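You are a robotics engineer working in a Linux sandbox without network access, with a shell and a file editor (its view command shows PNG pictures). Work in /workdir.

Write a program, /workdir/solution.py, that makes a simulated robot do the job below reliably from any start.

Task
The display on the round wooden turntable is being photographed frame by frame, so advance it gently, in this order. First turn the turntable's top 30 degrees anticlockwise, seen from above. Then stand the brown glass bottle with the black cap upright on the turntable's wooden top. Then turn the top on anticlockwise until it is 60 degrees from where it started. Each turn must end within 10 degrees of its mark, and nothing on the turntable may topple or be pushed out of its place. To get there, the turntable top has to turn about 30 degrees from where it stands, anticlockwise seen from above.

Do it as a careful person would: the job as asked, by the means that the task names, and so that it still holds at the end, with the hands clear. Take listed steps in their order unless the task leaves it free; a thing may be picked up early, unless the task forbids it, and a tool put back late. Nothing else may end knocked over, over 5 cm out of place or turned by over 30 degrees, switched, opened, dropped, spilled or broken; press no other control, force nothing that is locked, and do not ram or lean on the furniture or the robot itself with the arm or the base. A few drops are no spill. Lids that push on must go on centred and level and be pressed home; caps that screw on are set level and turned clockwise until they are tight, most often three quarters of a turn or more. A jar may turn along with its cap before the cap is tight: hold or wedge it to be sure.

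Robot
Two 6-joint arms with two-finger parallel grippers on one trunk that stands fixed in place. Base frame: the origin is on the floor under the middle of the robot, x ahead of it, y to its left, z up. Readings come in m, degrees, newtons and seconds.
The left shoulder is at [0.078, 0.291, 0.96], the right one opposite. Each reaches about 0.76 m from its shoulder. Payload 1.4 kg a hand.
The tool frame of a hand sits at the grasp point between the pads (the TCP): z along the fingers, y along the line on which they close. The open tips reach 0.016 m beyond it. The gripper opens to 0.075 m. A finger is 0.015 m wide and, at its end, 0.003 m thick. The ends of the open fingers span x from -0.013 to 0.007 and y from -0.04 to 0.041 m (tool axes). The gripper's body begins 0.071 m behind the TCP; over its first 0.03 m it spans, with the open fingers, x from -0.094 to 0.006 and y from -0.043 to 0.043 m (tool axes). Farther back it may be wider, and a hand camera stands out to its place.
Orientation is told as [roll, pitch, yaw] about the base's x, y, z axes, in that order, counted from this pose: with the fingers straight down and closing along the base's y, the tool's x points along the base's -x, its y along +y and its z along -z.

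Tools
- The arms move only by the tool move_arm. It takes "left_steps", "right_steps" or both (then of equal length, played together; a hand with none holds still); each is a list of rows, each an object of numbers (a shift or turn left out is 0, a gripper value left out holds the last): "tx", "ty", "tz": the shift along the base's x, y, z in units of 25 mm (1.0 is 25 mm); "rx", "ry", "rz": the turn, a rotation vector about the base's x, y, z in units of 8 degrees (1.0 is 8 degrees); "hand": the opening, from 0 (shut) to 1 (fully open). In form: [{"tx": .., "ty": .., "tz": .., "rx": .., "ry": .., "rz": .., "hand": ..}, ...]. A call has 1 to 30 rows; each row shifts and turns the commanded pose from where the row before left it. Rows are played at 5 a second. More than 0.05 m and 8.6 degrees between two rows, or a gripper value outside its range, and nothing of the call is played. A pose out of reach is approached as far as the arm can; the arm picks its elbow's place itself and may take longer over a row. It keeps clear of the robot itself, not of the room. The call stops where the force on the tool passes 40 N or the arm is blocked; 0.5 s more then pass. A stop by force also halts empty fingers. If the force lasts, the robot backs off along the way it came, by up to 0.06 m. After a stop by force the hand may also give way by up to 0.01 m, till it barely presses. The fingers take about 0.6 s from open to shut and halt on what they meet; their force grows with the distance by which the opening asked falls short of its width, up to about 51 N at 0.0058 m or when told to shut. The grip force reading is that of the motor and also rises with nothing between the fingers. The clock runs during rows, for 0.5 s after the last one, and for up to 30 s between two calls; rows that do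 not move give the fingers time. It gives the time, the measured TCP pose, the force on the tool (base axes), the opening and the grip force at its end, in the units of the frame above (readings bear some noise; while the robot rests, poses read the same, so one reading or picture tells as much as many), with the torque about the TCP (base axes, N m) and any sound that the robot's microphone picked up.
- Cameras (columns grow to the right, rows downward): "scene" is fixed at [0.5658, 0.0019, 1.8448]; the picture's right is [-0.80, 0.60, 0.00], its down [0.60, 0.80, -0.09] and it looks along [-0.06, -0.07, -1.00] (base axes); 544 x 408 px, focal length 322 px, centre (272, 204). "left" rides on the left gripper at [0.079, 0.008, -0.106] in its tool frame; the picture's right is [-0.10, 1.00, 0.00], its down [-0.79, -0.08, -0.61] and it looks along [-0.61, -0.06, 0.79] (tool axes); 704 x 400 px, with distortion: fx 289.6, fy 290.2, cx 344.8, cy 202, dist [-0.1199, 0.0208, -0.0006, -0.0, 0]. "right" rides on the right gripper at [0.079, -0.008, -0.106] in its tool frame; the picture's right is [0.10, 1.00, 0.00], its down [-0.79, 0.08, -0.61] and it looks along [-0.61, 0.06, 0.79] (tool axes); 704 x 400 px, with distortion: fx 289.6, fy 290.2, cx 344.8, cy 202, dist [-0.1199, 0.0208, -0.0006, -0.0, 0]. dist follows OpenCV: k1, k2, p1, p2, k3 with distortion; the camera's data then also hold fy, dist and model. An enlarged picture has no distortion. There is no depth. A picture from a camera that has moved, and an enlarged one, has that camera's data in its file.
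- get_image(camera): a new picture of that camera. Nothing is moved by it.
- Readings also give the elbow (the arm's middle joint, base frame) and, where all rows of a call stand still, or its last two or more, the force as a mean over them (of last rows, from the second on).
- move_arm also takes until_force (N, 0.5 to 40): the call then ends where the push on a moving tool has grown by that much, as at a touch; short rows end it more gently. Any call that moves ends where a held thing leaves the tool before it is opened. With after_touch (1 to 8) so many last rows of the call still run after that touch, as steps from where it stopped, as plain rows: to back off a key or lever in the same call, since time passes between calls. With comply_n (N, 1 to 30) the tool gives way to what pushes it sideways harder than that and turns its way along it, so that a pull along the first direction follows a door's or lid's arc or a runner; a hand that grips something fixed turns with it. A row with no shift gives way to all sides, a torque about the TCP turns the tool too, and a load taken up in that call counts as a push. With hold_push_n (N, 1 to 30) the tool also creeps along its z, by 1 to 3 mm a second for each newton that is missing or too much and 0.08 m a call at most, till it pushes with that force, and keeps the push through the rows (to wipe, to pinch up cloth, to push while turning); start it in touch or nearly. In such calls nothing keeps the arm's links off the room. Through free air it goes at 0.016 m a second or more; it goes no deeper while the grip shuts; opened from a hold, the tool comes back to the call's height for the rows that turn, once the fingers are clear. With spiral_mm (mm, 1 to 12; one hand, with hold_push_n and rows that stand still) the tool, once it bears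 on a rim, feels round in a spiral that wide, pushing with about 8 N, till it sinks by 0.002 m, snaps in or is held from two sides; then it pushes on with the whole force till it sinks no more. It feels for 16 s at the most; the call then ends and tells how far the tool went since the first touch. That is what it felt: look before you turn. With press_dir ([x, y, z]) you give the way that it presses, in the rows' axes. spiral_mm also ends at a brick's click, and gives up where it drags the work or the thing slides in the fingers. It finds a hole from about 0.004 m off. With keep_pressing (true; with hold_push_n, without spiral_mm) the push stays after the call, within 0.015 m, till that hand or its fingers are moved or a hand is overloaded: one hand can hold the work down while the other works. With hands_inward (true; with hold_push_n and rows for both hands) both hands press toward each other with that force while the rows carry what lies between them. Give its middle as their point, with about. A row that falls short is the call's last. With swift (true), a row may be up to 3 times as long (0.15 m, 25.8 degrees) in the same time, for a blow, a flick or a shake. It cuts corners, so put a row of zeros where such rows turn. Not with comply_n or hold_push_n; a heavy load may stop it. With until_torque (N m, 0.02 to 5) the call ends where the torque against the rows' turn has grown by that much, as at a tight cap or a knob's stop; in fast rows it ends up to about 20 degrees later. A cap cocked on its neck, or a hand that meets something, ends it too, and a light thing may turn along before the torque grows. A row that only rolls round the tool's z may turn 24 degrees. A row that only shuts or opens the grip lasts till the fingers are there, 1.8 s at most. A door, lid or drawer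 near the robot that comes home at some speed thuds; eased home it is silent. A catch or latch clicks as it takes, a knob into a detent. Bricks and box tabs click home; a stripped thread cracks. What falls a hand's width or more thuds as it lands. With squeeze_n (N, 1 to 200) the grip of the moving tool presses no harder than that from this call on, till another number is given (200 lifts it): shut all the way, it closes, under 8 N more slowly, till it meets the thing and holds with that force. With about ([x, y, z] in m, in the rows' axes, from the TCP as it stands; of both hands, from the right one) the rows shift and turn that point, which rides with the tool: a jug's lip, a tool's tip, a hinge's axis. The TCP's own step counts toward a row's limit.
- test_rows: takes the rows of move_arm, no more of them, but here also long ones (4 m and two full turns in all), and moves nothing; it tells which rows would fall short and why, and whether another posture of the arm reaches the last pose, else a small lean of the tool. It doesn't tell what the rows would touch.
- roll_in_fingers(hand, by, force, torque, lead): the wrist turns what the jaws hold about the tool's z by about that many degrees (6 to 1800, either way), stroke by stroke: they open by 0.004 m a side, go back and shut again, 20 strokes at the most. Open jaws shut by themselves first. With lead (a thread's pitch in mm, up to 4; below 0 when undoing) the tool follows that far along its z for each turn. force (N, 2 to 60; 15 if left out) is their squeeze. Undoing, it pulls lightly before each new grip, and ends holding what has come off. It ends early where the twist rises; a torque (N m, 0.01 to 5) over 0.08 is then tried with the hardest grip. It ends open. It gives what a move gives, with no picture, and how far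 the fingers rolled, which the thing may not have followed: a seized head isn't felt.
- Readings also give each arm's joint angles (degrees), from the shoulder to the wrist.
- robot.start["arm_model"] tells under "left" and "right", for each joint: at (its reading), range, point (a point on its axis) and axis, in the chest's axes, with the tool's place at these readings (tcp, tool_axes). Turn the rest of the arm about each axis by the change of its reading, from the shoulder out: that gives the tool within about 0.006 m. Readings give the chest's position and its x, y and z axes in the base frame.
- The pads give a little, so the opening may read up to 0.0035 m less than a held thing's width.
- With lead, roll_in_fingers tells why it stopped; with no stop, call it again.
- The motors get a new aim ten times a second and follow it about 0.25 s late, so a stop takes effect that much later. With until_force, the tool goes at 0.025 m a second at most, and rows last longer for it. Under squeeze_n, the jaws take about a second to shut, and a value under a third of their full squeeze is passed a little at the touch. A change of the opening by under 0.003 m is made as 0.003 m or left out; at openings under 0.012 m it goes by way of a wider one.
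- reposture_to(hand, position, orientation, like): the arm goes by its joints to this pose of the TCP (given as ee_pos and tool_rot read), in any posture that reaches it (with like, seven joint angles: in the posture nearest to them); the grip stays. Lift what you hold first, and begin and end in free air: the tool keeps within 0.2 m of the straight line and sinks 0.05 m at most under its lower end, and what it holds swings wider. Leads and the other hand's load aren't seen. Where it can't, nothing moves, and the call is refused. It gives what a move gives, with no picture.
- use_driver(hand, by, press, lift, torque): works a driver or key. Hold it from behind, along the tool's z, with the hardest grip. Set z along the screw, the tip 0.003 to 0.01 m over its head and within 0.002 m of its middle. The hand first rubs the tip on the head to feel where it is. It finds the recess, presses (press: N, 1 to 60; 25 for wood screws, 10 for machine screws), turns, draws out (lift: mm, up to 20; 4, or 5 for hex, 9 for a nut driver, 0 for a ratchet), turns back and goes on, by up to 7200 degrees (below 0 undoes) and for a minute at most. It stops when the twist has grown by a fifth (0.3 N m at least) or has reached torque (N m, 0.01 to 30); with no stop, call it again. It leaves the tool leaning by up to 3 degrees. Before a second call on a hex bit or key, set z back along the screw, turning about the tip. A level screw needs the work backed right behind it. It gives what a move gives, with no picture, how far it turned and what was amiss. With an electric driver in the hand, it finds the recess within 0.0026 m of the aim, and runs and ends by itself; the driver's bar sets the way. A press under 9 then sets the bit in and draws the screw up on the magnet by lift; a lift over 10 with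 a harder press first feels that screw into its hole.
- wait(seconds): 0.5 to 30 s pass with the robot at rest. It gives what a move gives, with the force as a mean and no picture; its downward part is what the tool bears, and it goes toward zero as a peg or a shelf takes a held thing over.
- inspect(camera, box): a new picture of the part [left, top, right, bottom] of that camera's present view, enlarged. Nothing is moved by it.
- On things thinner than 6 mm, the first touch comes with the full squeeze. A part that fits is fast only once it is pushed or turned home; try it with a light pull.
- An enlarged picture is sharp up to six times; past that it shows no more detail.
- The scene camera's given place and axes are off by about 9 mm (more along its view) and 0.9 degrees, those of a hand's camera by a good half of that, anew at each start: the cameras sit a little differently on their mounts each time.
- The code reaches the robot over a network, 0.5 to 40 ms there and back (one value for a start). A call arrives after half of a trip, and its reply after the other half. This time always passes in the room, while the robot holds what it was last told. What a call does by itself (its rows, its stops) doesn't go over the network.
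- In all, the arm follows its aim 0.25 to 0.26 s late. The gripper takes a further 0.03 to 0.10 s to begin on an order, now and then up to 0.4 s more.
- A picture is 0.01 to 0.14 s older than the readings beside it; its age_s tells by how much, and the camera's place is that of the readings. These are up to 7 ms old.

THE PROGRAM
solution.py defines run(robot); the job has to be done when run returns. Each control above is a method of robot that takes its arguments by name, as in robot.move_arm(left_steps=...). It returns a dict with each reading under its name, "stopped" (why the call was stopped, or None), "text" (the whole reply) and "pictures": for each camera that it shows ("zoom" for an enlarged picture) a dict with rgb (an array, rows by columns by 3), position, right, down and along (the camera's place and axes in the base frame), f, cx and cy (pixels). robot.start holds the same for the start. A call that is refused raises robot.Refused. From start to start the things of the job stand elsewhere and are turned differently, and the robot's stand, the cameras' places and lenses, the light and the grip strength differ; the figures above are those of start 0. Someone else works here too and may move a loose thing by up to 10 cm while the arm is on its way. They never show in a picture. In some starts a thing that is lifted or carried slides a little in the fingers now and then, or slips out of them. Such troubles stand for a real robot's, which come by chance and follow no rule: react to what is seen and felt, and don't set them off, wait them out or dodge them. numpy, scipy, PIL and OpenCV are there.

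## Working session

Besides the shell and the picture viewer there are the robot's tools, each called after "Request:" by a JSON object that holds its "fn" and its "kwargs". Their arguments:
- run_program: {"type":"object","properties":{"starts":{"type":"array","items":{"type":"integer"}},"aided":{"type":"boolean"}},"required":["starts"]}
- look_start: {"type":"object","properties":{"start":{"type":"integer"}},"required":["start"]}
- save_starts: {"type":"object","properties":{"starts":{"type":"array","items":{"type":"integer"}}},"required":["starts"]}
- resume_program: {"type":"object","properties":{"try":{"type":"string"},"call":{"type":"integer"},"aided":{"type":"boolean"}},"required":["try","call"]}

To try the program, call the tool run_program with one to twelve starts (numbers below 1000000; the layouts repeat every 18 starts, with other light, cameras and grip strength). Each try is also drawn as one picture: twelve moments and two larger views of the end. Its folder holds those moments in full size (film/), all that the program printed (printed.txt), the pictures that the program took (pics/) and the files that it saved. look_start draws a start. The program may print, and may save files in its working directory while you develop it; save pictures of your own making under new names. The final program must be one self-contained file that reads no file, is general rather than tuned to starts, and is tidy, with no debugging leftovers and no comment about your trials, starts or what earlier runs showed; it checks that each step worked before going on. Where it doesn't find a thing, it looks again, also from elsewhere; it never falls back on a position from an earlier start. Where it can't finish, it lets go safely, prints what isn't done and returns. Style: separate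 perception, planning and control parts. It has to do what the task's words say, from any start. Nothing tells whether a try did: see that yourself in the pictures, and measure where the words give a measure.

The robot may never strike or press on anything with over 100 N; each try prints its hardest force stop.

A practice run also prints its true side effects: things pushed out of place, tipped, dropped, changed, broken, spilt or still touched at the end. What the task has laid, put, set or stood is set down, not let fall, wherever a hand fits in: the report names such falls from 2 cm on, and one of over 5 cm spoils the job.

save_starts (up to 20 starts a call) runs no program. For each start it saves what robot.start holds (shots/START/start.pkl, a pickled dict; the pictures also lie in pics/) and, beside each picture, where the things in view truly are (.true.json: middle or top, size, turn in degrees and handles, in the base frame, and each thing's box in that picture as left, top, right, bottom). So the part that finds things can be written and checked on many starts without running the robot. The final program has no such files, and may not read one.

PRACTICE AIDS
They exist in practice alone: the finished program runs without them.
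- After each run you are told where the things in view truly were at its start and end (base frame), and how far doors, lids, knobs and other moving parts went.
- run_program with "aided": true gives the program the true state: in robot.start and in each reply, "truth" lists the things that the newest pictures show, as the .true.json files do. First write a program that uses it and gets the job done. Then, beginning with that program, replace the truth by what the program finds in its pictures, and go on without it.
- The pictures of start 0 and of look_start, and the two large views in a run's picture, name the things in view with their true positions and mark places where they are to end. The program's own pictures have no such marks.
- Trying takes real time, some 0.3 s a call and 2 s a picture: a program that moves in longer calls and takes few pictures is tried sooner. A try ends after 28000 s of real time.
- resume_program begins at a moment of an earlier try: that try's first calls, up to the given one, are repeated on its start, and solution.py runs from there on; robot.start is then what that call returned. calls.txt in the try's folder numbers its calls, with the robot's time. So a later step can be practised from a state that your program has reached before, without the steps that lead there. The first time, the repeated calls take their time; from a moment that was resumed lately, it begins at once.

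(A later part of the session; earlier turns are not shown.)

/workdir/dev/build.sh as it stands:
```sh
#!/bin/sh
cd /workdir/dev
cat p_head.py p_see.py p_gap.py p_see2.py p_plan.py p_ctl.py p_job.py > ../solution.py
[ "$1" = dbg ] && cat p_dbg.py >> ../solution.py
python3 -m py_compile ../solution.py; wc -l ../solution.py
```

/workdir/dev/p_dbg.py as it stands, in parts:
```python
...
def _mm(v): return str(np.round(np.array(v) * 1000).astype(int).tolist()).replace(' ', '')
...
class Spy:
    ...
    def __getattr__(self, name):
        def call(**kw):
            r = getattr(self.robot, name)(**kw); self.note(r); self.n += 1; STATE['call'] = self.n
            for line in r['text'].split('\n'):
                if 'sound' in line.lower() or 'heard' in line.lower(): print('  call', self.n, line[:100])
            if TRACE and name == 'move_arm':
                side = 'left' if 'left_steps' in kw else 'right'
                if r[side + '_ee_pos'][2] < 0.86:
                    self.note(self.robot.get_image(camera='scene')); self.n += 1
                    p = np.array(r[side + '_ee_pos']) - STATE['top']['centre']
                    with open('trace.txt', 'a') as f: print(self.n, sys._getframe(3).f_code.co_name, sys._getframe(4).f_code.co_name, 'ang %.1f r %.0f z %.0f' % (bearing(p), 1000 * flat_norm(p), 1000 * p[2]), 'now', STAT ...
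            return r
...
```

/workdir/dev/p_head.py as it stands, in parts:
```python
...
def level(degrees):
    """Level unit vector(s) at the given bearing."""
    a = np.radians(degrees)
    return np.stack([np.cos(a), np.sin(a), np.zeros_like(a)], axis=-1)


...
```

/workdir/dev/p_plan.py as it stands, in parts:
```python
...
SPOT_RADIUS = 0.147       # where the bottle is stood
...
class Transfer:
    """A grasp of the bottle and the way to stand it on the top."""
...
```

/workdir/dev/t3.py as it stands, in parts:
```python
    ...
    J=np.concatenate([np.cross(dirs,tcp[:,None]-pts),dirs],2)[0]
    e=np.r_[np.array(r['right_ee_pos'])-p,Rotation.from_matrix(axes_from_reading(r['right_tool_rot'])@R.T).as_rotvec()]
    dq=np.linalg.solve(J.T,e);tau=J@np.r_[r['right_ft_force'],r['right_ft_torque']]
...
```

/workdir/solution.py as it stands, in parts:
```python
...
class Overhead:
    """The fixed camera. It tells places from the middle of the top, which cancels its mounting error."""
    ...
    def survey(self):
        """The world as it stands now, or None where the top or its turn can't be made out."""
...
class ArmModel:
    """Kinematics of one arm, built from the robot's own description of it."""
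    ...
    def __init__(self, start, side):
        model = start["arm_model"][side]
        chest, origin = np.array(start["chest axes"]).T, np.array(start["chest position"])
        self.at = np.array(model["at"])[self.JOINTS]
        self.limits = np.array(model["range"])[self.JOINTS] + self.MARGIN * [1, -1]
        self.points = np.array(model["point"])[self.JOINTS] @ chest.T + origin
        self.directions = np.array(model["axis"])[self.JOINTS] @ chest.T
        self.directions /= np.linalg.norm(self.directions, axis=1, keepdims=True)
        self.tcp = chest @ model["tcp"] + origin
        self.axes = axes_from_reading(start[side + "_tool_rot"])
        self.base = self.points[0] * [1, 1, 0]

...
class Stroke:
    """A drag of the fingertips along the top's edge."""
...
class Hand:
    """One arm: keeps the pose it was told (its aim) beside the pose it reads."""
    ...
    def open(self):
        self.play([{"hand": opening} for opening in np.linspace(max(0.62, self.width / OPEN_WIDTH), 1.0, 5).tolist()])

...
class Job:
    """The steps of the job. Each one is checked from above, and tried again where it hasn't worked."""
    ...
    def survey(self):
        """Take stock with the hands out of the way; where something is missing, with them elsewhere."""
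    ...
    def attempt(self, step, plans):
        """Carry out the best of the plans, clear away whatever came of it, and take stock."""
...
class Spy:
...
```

Request:
{"fn": "run_program", "kwargs": {"starts": [1], "aided": true}}

```text
start 1: the program ran to its end; ended at 110 s after 99 calls; force stops 0; side effects: none; picture: runs/014_start1/film.png
truly, at the start (base frame, m): turntable top middle [0.455, -0.481, 0.767], turned to 155.0 degrees (shut 0.0, open 360.0); lemon fragrance bottle middle [0.231, -0.344, 0.79], turned -110.0 degrees; wooden turntable top [0.455, -0.481, 0.776], turned -70.0 degrees; fragrance bottle cap middle [0.231, -0.344, 0.836], turned -110.0 degrees; dropper cap middle [0.392, -0.405, 0.855], turned -112.0 degrees; dye bottle middle [0.392, -0.405, 0.82], turned -112.0 degrees; dropper cap middle [0.371, -0.513, 0.855], turned -84.0 degrees; wax succulent middle [0.434, -0.444, 0.819], turned -161.0 degrees; dropper cap middle [0.49, -0.371, 0.855], turned -175.0 degrees; dye bottle middle [0.371, -0.513, 0.82], turned -84.0 degrees; candle wick middle [0.519, -0.08, 0.805], turned 67.0 degrees; wax succulent middle [0.456, -0.43, 0.819], turned 132.0 degrees; glass measuring jug middle [0.517, -0.074, 0.811], turned -59.0 degrees; probe cover middle [0.571, -0.007, 0.942], turned 125.0 degrees; number two thermometer middle [0.541, -0.064, 0.852], turned 125.0 degrees; wax succulent middle [0.421, -0.485, 0.817], turned -28.0 degrees
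truly, at the end (base frame, m): turntable top middle [0.455, -0.481, 0.767], turned to 213.0 degrees (shut 0.0, open 360.0); lemon fragrance bottle middle [0.338, -0.573, 0.826], turned -159.0 degrees; wooden turntable top [0.455, -0.481, 0.776], turned -12.0 degrees; spray head middle [0.221, -0.686, 0.864], turned 118.0 degrees; fragrance bottle cap middle [0.338, -0.573, 0.872], turned -159.0 degrees; dropper cap middle [0.357, -0.494, 0.855], turned -54.0 degrees; dropper cap middle [0.38, -0.393, 0.855], turned -117.0 degrees; dye bottle middle [0.357, -0.494, 0.82], turned -54.0 degrees; plastic beaker middle [0.129, -0.615, 0.772], turned -40.0 degrees; dye bottle middle [0.38, -0.393, 0.82], turned -117.0 degrees; wax succulent middle [0.412, -0.48, 0.819], turned -103.0 degrees; wax succulent middle [0.412, -0.453, 0.819], turned -170.0 degrees; spray bottle middle [0.216, -0.689, 0.809], turned 118.0 degrees; number four scale middle [0.037, -0.539, 0.75], turned -135.0 degrees; wax leaf middle [0.42, -0.509, 0.815], turned 158.0 degrees; wax succulent middle [0.428, -0.494, 0.817], turned -37.0 degrees
truly, parts that move: turntable top turns from 0 (shut) to 360 (open) degrees: 155 at the start, 154.5 to 216.8 on the way, 213 at the end; number four scale tare button slides from 0 (shut) to 1 (open) mm: -0 at the start, -0 to -0 on the way, -0 at the end; spray trigger turns from 0 (shut) to 22 (open) degrees: -0 at the start, -0 to -0 on the way, -0 at the end
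  c7 surv 0.0 155.0 [-221,137,-36] [-224,137,23]0
   right 105.0 30.0 -47.6 35.0 1.8
  c20 bear True [-4,2,-10]
  c35 surv 28.5 183.8 [-221,137,-36] [-224,137,23]0
   right 0.0 -30.4 -115.5 -168 12.6
  c62 bear True [-1,-1,-8]
  c75 surv 28.0 183.4 [-147,-24,0] [-147,-22,59]0
   right 130.0 32.0 -59.2 35.0 1.3
  c84 bear True [3,2,1]
  c99 surv 58.5 213.0 [-118,-93,0] [-117,-92,59]0
Done: the top stands at 58.5 degrees with the bottle on it.
```

```bash
cd /workdir && head -n 52 $(ls -d runs/*start1 | tail -1)/trace.txt | tr -d ',' | cut -c1-135
```

```text
13 drag attempt ang 106.5 r 168 z 71 now 155.0 [-0.6 -35.0 -47.4] [-4.3 0.6 0.9] [5 13 0 128 17 117 47]
15 shift settle ang 104.8 r 166 z 72 now 155.0 [-0.4 -35.2 -47.6] [-7.1 0.3 1.2] [4 13 0 126 17 117 46]
17 shift bear_down ang 103.3 r 165 z 41 now 155.0 [0.1 -35.5 -47.8] [-0.7 1.0 3.8] [4 19 0 129 9 117 46]
19 bear_down g ang 107.6 r 169 z 32 now 155.7 [-1.6 -33.5 -46.3] [1.6 1.3 4.0] [4 19 0 130 10 116 46]
21 bear_down g ang 106.3 r 169 z 32 now 154.5 [-0.5 -34.0 -47.2] [1.1 0.0 8.4] [4 19 0 130 8 116 46]
23 drag attempt ang 134.0 r 166 z 33 now 181.1 [0.4 -34.7 -46.7] [-0.6 4.2 12.5] [-5 6 0 149 -2 112 36]
25 shift drag ang 136.9 r 167 z 33 now 183.9 [-0.2 -34.8 -46.3] [1.4 2.9 12.9] [-6 5 0 150 -3 112 35]
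27 relax drag ang 136.6 r 166 z 34 now 183.9 [0.4 -35.0 -47.3] [-2.1 1.6 3.2] [-6 4 0 150 -2 112 36]
29 drag attempt ang 135.2 r 158 z 39 now 183.8 [1.5 -37.0 -48.8] [0.8 0.1 -3.2] [-6 4 0 150 -4 113 36]
39 shift take_bottle ang 150.7 r 249 z 82 now 183.8 [0.0 -0.3 -30.4] [1.2 0.9 3.5] [-21 -1 0 137 44 90 10]
42 shift take_bottle ang 151.8 r 253 z 23 now 183.8 [0.0 -0.3 -30.4] [0.7 0.4 2.5] [-22 8 0 144 27 90 9]
45 shift take_bottle ang 151.5 r 258 z 20 now 183.8 [-0.1 -0.1 -30.3] [0.2 -2.0 2.2] [-21 8 0 145 26 90 9]
47 take_bottle transfer ang 151.4 r 259 z 19 now 183.8 [0.0 -0.2 -30.2] [1.4 -2.0 2.3] [-21 8 0 146 26 90 9]
50 carry_bottle transfer ang -167.4 r 207 z 87 now 183.8 [-0.2 -0.4 -115.1] [-2.4 5.7 -2.5] [-57 16 0 115 48 90 58]
54 shift set_bottle ang -164.7 r 158 z 86 now 183.8 [0.0 -0.3 -115.5] [-3.2 1.5 -0.6] [-50 22 0 108 50 90 66]
56 shift settle ang -165.2 r 157 z 87 now 183.8 [-0.1 -0.3 -115.5] [0.0 -0.7 -1.3] [-49 22 0 108 50 90 66]
59 shift bear_down ang -164.5 r 156 z 61 now 183.8 [0.2 -0.4 -115.5] [-0.6 0.2 0.4] [-49 24 0 111 44 90 66]
61 bear_down g ang -165.2 r 159 z 57 now 183.9 [-0.2 -0.5 -115.7] [0.1 0.4 1.2] [-49 25 0 112 44 90 66]
63 bear_down g ang -165.1 r 158 z 57 now 183.7 [0.0 -0.5 -115.7] [1.3 -2.3 4.1] [-49 25 0 112 44 90 66]
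66 relax set_bottle ang -165.1 r 158 z 58 now 183.4 [0.2 -0.3 -115.6] [4.1 -3.0 1.1] [-49 24 0 112 44 90 66]
68 set_bottle transfer ang -165.2 r 158 z 57 now 183.4 [0.2 -0.2 -115.6] [-1.1 0.6 0.3] [-49 24 0 112 44 90 66]
81 drag attempt ang 130.2 r 173 z 62 now 183.4 [0.4 -35.4 -59.4] [-2.3 -0.5 3.2] [1 3 0 141 16 120 54]
83 shift bear_down ang 129.2 r 170 z 32 now 182.8 [1.0 -35.7 -59.6] [-1.5 2.2 7.6] [0 9 0 144 6 120 54]
85 bear_down g ang 129.4 r 172 z 32 now 183.4 [0.6 -35.3 -59.3] [0.1 0.1 5.8] [1 9 0 144 7 120 54]
87 drag attempt ang 164.6 r 172 z 33 now 216.8 [-2.7 -36.9 -58.2] [1.1 1.1 10.4] [-21 1 0 155 -5 114 32]
89 shift drag ang 160.3 r 171 z 33 now 213.4 [-2.1 -37.0 -58.4] [-1.3 0.1 10.1] [-18 1 0 155 -4 115 35]
91 relax drag ang 160.8 r 170 z 35 now 212.9 [-0.5 -36.0 -59.2] [0.5 1.2 1.1] [-19 1 0 154 -4 113 34]
93 drag attempt ang 160.9 r 162 z 38 now 213.0 [1.1 -37.0 -60.3] [-1.8 0.6 0.5] [-19 1 0 154 -5 112 34]
```

```bash
cd /workdir && cat > dev/p_res.py <<'E'

TRACE = True
def run(robot):
    st = pickle.load(open('/workdir/shots/1/start.pkl', 'rb')) if False else None
    spy = Spy(robot)
    hands = {}
    for side in ('left', 'right'):
        h = Hand.__new__(Hand); h.robot, h.side, h.reading = spy, side, robot.start
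        h.model = ArmModel(START, side); h.aim, h.aim_axes = h.place, h.axes; hands[side] = h
    job = Job.__new__(Job); job.hands = hands; job.arms = {k: h.model for k, h in hands.items()}; job.overhead = Overhead(spy)
    job.survey()
    for s in STROKES: job.attempt(job.drag, [Stroke(*s, 0.0)])
E
cat > dev/res.sh <<'E'
#!/bin/sh
cd /workdir; dev/build.sh dbg >/dev/null
python3 - "$1" >> solution.py <<'F'
import pickle,sys,json,numpy as np
s=pickle.load(open(f'/workdir/shots/{sys.argv[1]}/start.pkl','rb'))
print('START =',json.dumps({k:s[k] for k in('arm_model','chest axes','chest position','left_tool_rot','right_tool_rot')},default=lambda a:np.array(a).tolist()).replace('true','True').replace('false','False').replace('null','None'))
F
echo "STROKES = $2" >> solution.py
cat dev/p_res.py >> solution.py
E
chmod +x dev/res.sh; dev/res.sh 1 "[('right',115.0,-9.0,-25.0,35.0),('right',200.0,16.5,-6.7,35.0)]"
```

```text
(no output)
```

Request:
{"fn": "resume_program", "kwargs": {"try": "012_start1", "call": 74, "aided": true}}

```text
start 1: the program ran to its end; ended at 180 s after 59 calls; force stops 0; side effects: none; picture: runs/015_start1/film.png
truly, at the start (base frame, m): turntable top middle [0.455, -0.481, 0.767], turned to 155.0 degrees (shut 0.0, open 360.0); lemon fragrance bottle middle [0.231, -0.344, 0.79], turned -110.0 degrees; wooden turntable top [0.455, -0.481, 0.776], turned -70.0 degrees; fragrance bottle cap middle [0.231, -0.344, 0.836], turned -110.0 degrees; dropper cap middle [0.392, -0.405, 0.855], turned -112.0 degrees; dye bottle middle [0.392, -0.405, 0.82], turned -112.0 degrees; dropper cap middle [0.371, -0.513, 0.855], turned -84.0 degrees; wax succulent middle [0.434, -0.444, 0.819], turned -161.0 degrees;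 dropper cap middle [0.49, -0.371, 0.855], turned -175.0 degrees; dye bottle middle [0.371, -0.513, 0.82], turned -84.0 degrees; candle wick middle [0.519, -0.08, 0.805], turned 67.0 degrees; wax succulent middle [0.456, -0.43, 0.819], turned 132.0 degrees; glass measuring jug middle [0.517, -0.074, 0.811], turned -59.0 degrees; probe cover middle [0.571, -0.007, 0.942], turned 125.0 degrees; number two thermometer middle [0.541, -0.064, 0.852], turned 125.0 degrees; wax succulent middle [0.421, -0.485, 0.817], turned -28.0 degrees
truly, at the end (base frame, m): turntable top middle [0.455, -0.481, 0.767], turned to 229.3 degrees (shut 0.0, open 360.0); lemon fragrance bottle middle [0.302, -0.474, 0.826], turned -7.0 degrees; wooden turntable top [0.455, -0.481, 0.776], turned 4.0 degrees; fragrance bottle cap middle [0.302, -0.474, 0.872], turned -7.0 degrees; spray head middle [0.221, -0.686, 0.864], turned 118.0 degrees; dropper cap middle [0.359, -0.417, 0.855], turned -101.0 degrees; dropper cap middle [0.364, -0.521, 0.855], turned -38.0 degrees; dye bottle middle [0.359, -0.417, 0.82], turned -101.0 degrees; dye bottle middle [0.364, -0.521, 0.82], turned -38.0 degrees; plastic beaker middle [0.129, -0.615, 0.772], turned -40.0 degrees; wax succulent middle [0.406, -0.466, 0.819], turned -154.0 degrees; spray bottle middle [0.216, -0.689, 0.809], turned 118.0 degrees; wax succulent middle [0.414, -0.491, 0.819], turned -87.0 degrees; number four scale middle [0.037, -0.539, 0.75], turned -135.0 degrees; wax succulent middle [0.417, -0.443, 0.819], turned 138.0 degrees; wax succulent middle [0.432, -0.468, 0.821], turned 4.0 degrees
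truly, parts that move: turntable top turns from 0 (shut) to 360 (open) degrees: 155 at the start, 154.9 to 229.3 on the way, 229.3 at the end; number four scale tare button slides from 0 (shut) to 1 (open) mm: -0 at the start, -0 to -0 on the way, -0 at the end; spray trigger turns from 0 (shut) to 22 (open) degrees: -0 at the start, -0 to -0 on the way, -0 at the end
  c5 surv 0.0 223.7 [-148,21,0] [-151,21,59]0
   right 115.0 -9.0 -25.0 35.0 0.0
  c18 bear True [-9,3,-8]
  c32 surv -11.0 212.7 [-142,46,0] [-144,50,59]0
   right 200.0 16.5 -6.7 35.0 0.0
  c43 bear True [-6,5,-5]
  c59 surv 5.5 229.3 [-150,7,0] [-153,7,59]0
```

```bash
cd /workdir && head -n 52 $(ls -d runs/*start1 | tail -1)/trace.txt | tr -d ',' | cut -c1-135
```

```text
11 drag attempt ang 115.9 r 162 z 75 now 223.7 [-0.3 -35.2 -25.2] [-1.9 1.5 1.7] [-2 3 0 140 4 104 20]
13 shift settle ang 115.1 r 158 z 75 now 223.7 [-0.3 -35.2 -25.3] [-3.2 0.8 -0.3] [-2 4 0 139 4 103 19]
15 shift bear_down ang 113.7 r 156 z 44 now 223.7 [0.0 -35.8 -25.5] [-2.8 0.6 4.4] [-2 10 0 141 -5 103 19]
17 bear_down g ang 119.0 r 166 z 34 now 223.8 [-1.7 -31.9 -24.1] [-0.8 -0.6 1.4] [-2 10 0 142 -2 103 19]
19 bear_down g ang 117.3 r 166 z 34 now 221.7 [-0.6 -33.0 -24.6] [1.4 0.9 5.7] [-2 11 0 142 -4 103 19]
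21 drag attempt ang 108.2 r 167 z 34 now 212.8 [0.1 -33.2 -24.8] [-3.7 -0.6 5.9] [0 15 0 137 -3 103 21]
23 relax drag ang 108.0 r 167 z 36 now 212.7 [-0.3 -34.9 -25.0] [3.6 -0.3 -1.6] [1 14 0 138 -4 105 22]
25 drag attempt ang 104.0 r 163 z 47 now 212.7 [1.2 -37.9 -26.1] [0.9 -0.6 -2.9] [1 13 0 138 -6 105 22]
36 drag attempt ang -158.2 r 185 z 70 now 212.7 [0.2 -35.3 -7.1] [-3.6 3.8 1.3] [-56 9 0 132 14 64 -43]
38 shift settle ang -157.3 r 182 z 70 now 212.7 [0.2 -35.3 -7.0] [-3.4 3.3 0.2] [-56 10 0 132 14 64 -43]
40 shift bear_down ang -155.3 r 180 z 39 now 212.7 [-0.5 -35.8 -6.6] [-0.6 0.0 1.7] [-56 16 0 134 5 64 -43]
42 bear_down g ang -160.1 r 187 z 32 now 211.8 [1.9 -33.0 -8.3] [0.5 0.1 3.8] [-56 16 0 135 7 65 -43]
44 bear_down g ang -159.3 r 187 z 31 now 212.7 [1.2 -33.4 -8.0] [1.0 -0.7 5.4] [-56 16 0 135 6 65 -43]
46 drag attempt ang -145.5 r 189 z 31 now 227.9 [0.9 -33.1 -7.9] [-0.8 2.6 4.4] [-57 24 0 123 11 65 -44]
48 shift drag ang -144.4 r 190 z 31 now 229.1 [0.8 -33.1 -7.9] [-0.5 3.1 4.6] [-57 24 0 122 11 65 -44]
50 relax drag ang -144.3 r 189 z 33 now 229.3 [0.1 -34.7 -7.0] [2.7 -3.1 -1.5] [-57 23 0 124 9 64 -45]
52 drag attempt ang -141.4 r 186 z 42 now 229.3 [-1.9 -37.1 -5.5] [0.5 -1.2 -1.9] [-57 22 0 124 7 63 -44]
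```

```bash
cd /workdir && python3 - <<'E'
s=open('dev/p_dbg.py').read()
s=s.replace("""            for line in r['text'].split('\\n'):
                if 'sound' in line.lower() or 'heard' in line.lower(): print('  call', self.n, line[:100])
""","""            for line in r['text'].split('\\n'):
                if name == 'move_arm' and line.strip() and not line.startswith(('t:', 'left_', 'right_', 'chest ', 'right joints allow', 'left joints allow')): print('  c%d' % self.n, line[:150])
""")
open('dev/p_dbg.py','w').write(s)
s=open('dev/p_res.py').read()
s=s.replace("TRACE = True\n","").replace("    for s in STROKES: job.attempt(job.drag, [Stroke(*s, 0.0)])","""    for s in STROKES:
        if len(s) == 5: job.attempt(job.drag, [Stroke(*s, 0.0)])
        else: job.attempt(job.transfer, [Transfer(*s[:4], SPOT_RADIUS * level(s[4]), 0.0)])
    print([_mm(h.place - h.aim) for h in hands.values()])""")
open('dev/p_res.py','w').write(s)
E
dev/res.sh 1 "[('right',30.0,-90.5,-44.3,132.0,0)]"
```

```text
(no output)
```

Request:
{"fn": "resume_program", "kwargs": {"try": "012_start1", "call": 26}}

```text
start 1: the program ran to its end; ended at 86 s after 36 calls; force stops 0; side effects: none; picture: runs/016_start1/film.png
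truly, at the start (base frame, m): turntable top middle [0.455, -0.481, 0.767], turned to 155.0 degrees (shut 0.0, open 360.0); lemon fragrance bottle middle [0.231, -0.344, 0.79], turned -110.0 degrees; wooden turntable top [0.455, -0.481, 0.776], turned -70.0 degrees; fragrance bottle cap middle [0.231, -0.344, 0.836], turned -110.0 degrees; dropper cap middle [0.392, -0.405, 0.855], turned -112.0 degrees; dye bottle middle [0.392, -0.405, 0.82], turned -112.0 degrees; dropper cap middle [0.371, -0.513, 0.855], turned -84.0 degrees; wax succulent middle [0.434, -0.444, 0.819], turned -161.0 degrees; dropper cap middle [0.49, -0.371, 0.855], turned -175.0 degrees; dye bottle middle [0.371, -0.513, 0.82], turned -84.0 degrees; candle wick middle [0.519, -0.08, 0.805], turned 67.0 degrees; wax succulent middle [0.456, -0.43, 0.819], turned 132.0 degrees; glass measuring jug middle [0.517, -0.074, 0.811], turned -59.0 degrees; probe cover middle [0.571, -0.007, 0.942], turned 125.0 degrees; number two thermometer middle [0.541, -0.064, 0.852], turned 125.0 degrees; wax succulent middle [0.421, -0.485, 0.817], turned -28.0 degrees
truly, at the end (base frame, m): turntable top middle [0.455, -0.481, 0.767], turned to 165.2 degrees (shut 0.0, open 360.0); lemon fragrance bottle middle [0.398, -0.35, 0.826], turned -60.0 degrees; wooden turntable top [0.455, -0.481, 0.776], turned -60.0 degrees; spray trigger middle [0.253, -0.669, 0.936], turned to -0.0 degrees (shut 0.0, open 22.0); spray head middle [0.221, -0.686, 0.864], turned 118.0 degrees; dropper cap middle [0.378, -0.527, 0.855], turned -74.0 degrees; dropper cap middle [0.379, -0.417, 0.855], turned -102.0 degrees; fragrance bottle cap middle [0.398, -0.35, 0.872], turned -60.0 degrees; dye bottle middle [0.378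, -0.527, 0.82], turned -74.0 degrees; dye bottle middle [0.379, -0.417, 0.82], turned -102.0 degrees; wax leaf middle [0.411, -0.474, 0.815], turned 110.0 degrees; plastic beaker middle [0.129, -0.615, 0.772], turned -40.0 degrees; wax succulent middle [0.422, -0.491, 0.817], turned -18.0 degrees; wax succulent middle [0.428, -0.449, 0.819], turned -151.0 degrees; wax succulent middle [0.428, -0.47, 0.817], turned -85.0 degrees; spray bottle middle [0.216, -0.689, 0.809], turned 118.0 degrees
truly, parts that move: turntable top turns from 0 (shut) to 360 (open) degrees: 155 at the start, 154.9 to 184.2 on the way, 165.2 at the end; number four scale tare button slides from 0 (shut) to 1 (open) mm: -0 at the start, -0 to -0 on the way, -0 at the end; spray trigger turns from 0 (shut) to 22 (open) degrees: -0 at the start, -0 to -0 on the way, -0 at the end
  c4 surv 0.0 None [-222,137,-36] None
   right 30.0 -90.5 -44.3 132 0.0
  c13 right hand out of reach, approached as far as the arm can: row 1 (row 1: the arm would meet the robot's body; short by 0.006 m and 0.0 degrees)
  c15 right hand out of reach, approached as far as the arm can: row 1 (row 1: the arm would meet the robot's body; short by 0.005 m and 0.0 degrees)
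  c16 right hand out of reach, approached as far as the arm can: row 1 (row 1: the arm would meet the robot's body; short by 0.004 m and 0.0 degrees)
  c17 right hand out of reach, approached as far as the arm can: row 1 (row 1: the arm would meet the robot's body; short by 0.005 m and 0.0 degrees)
  c26 bear True [22,9,-1]
  c36 surv -20.5 None [-55,127,0] None
['[0,0,0]', '[24,0,-12]']
```

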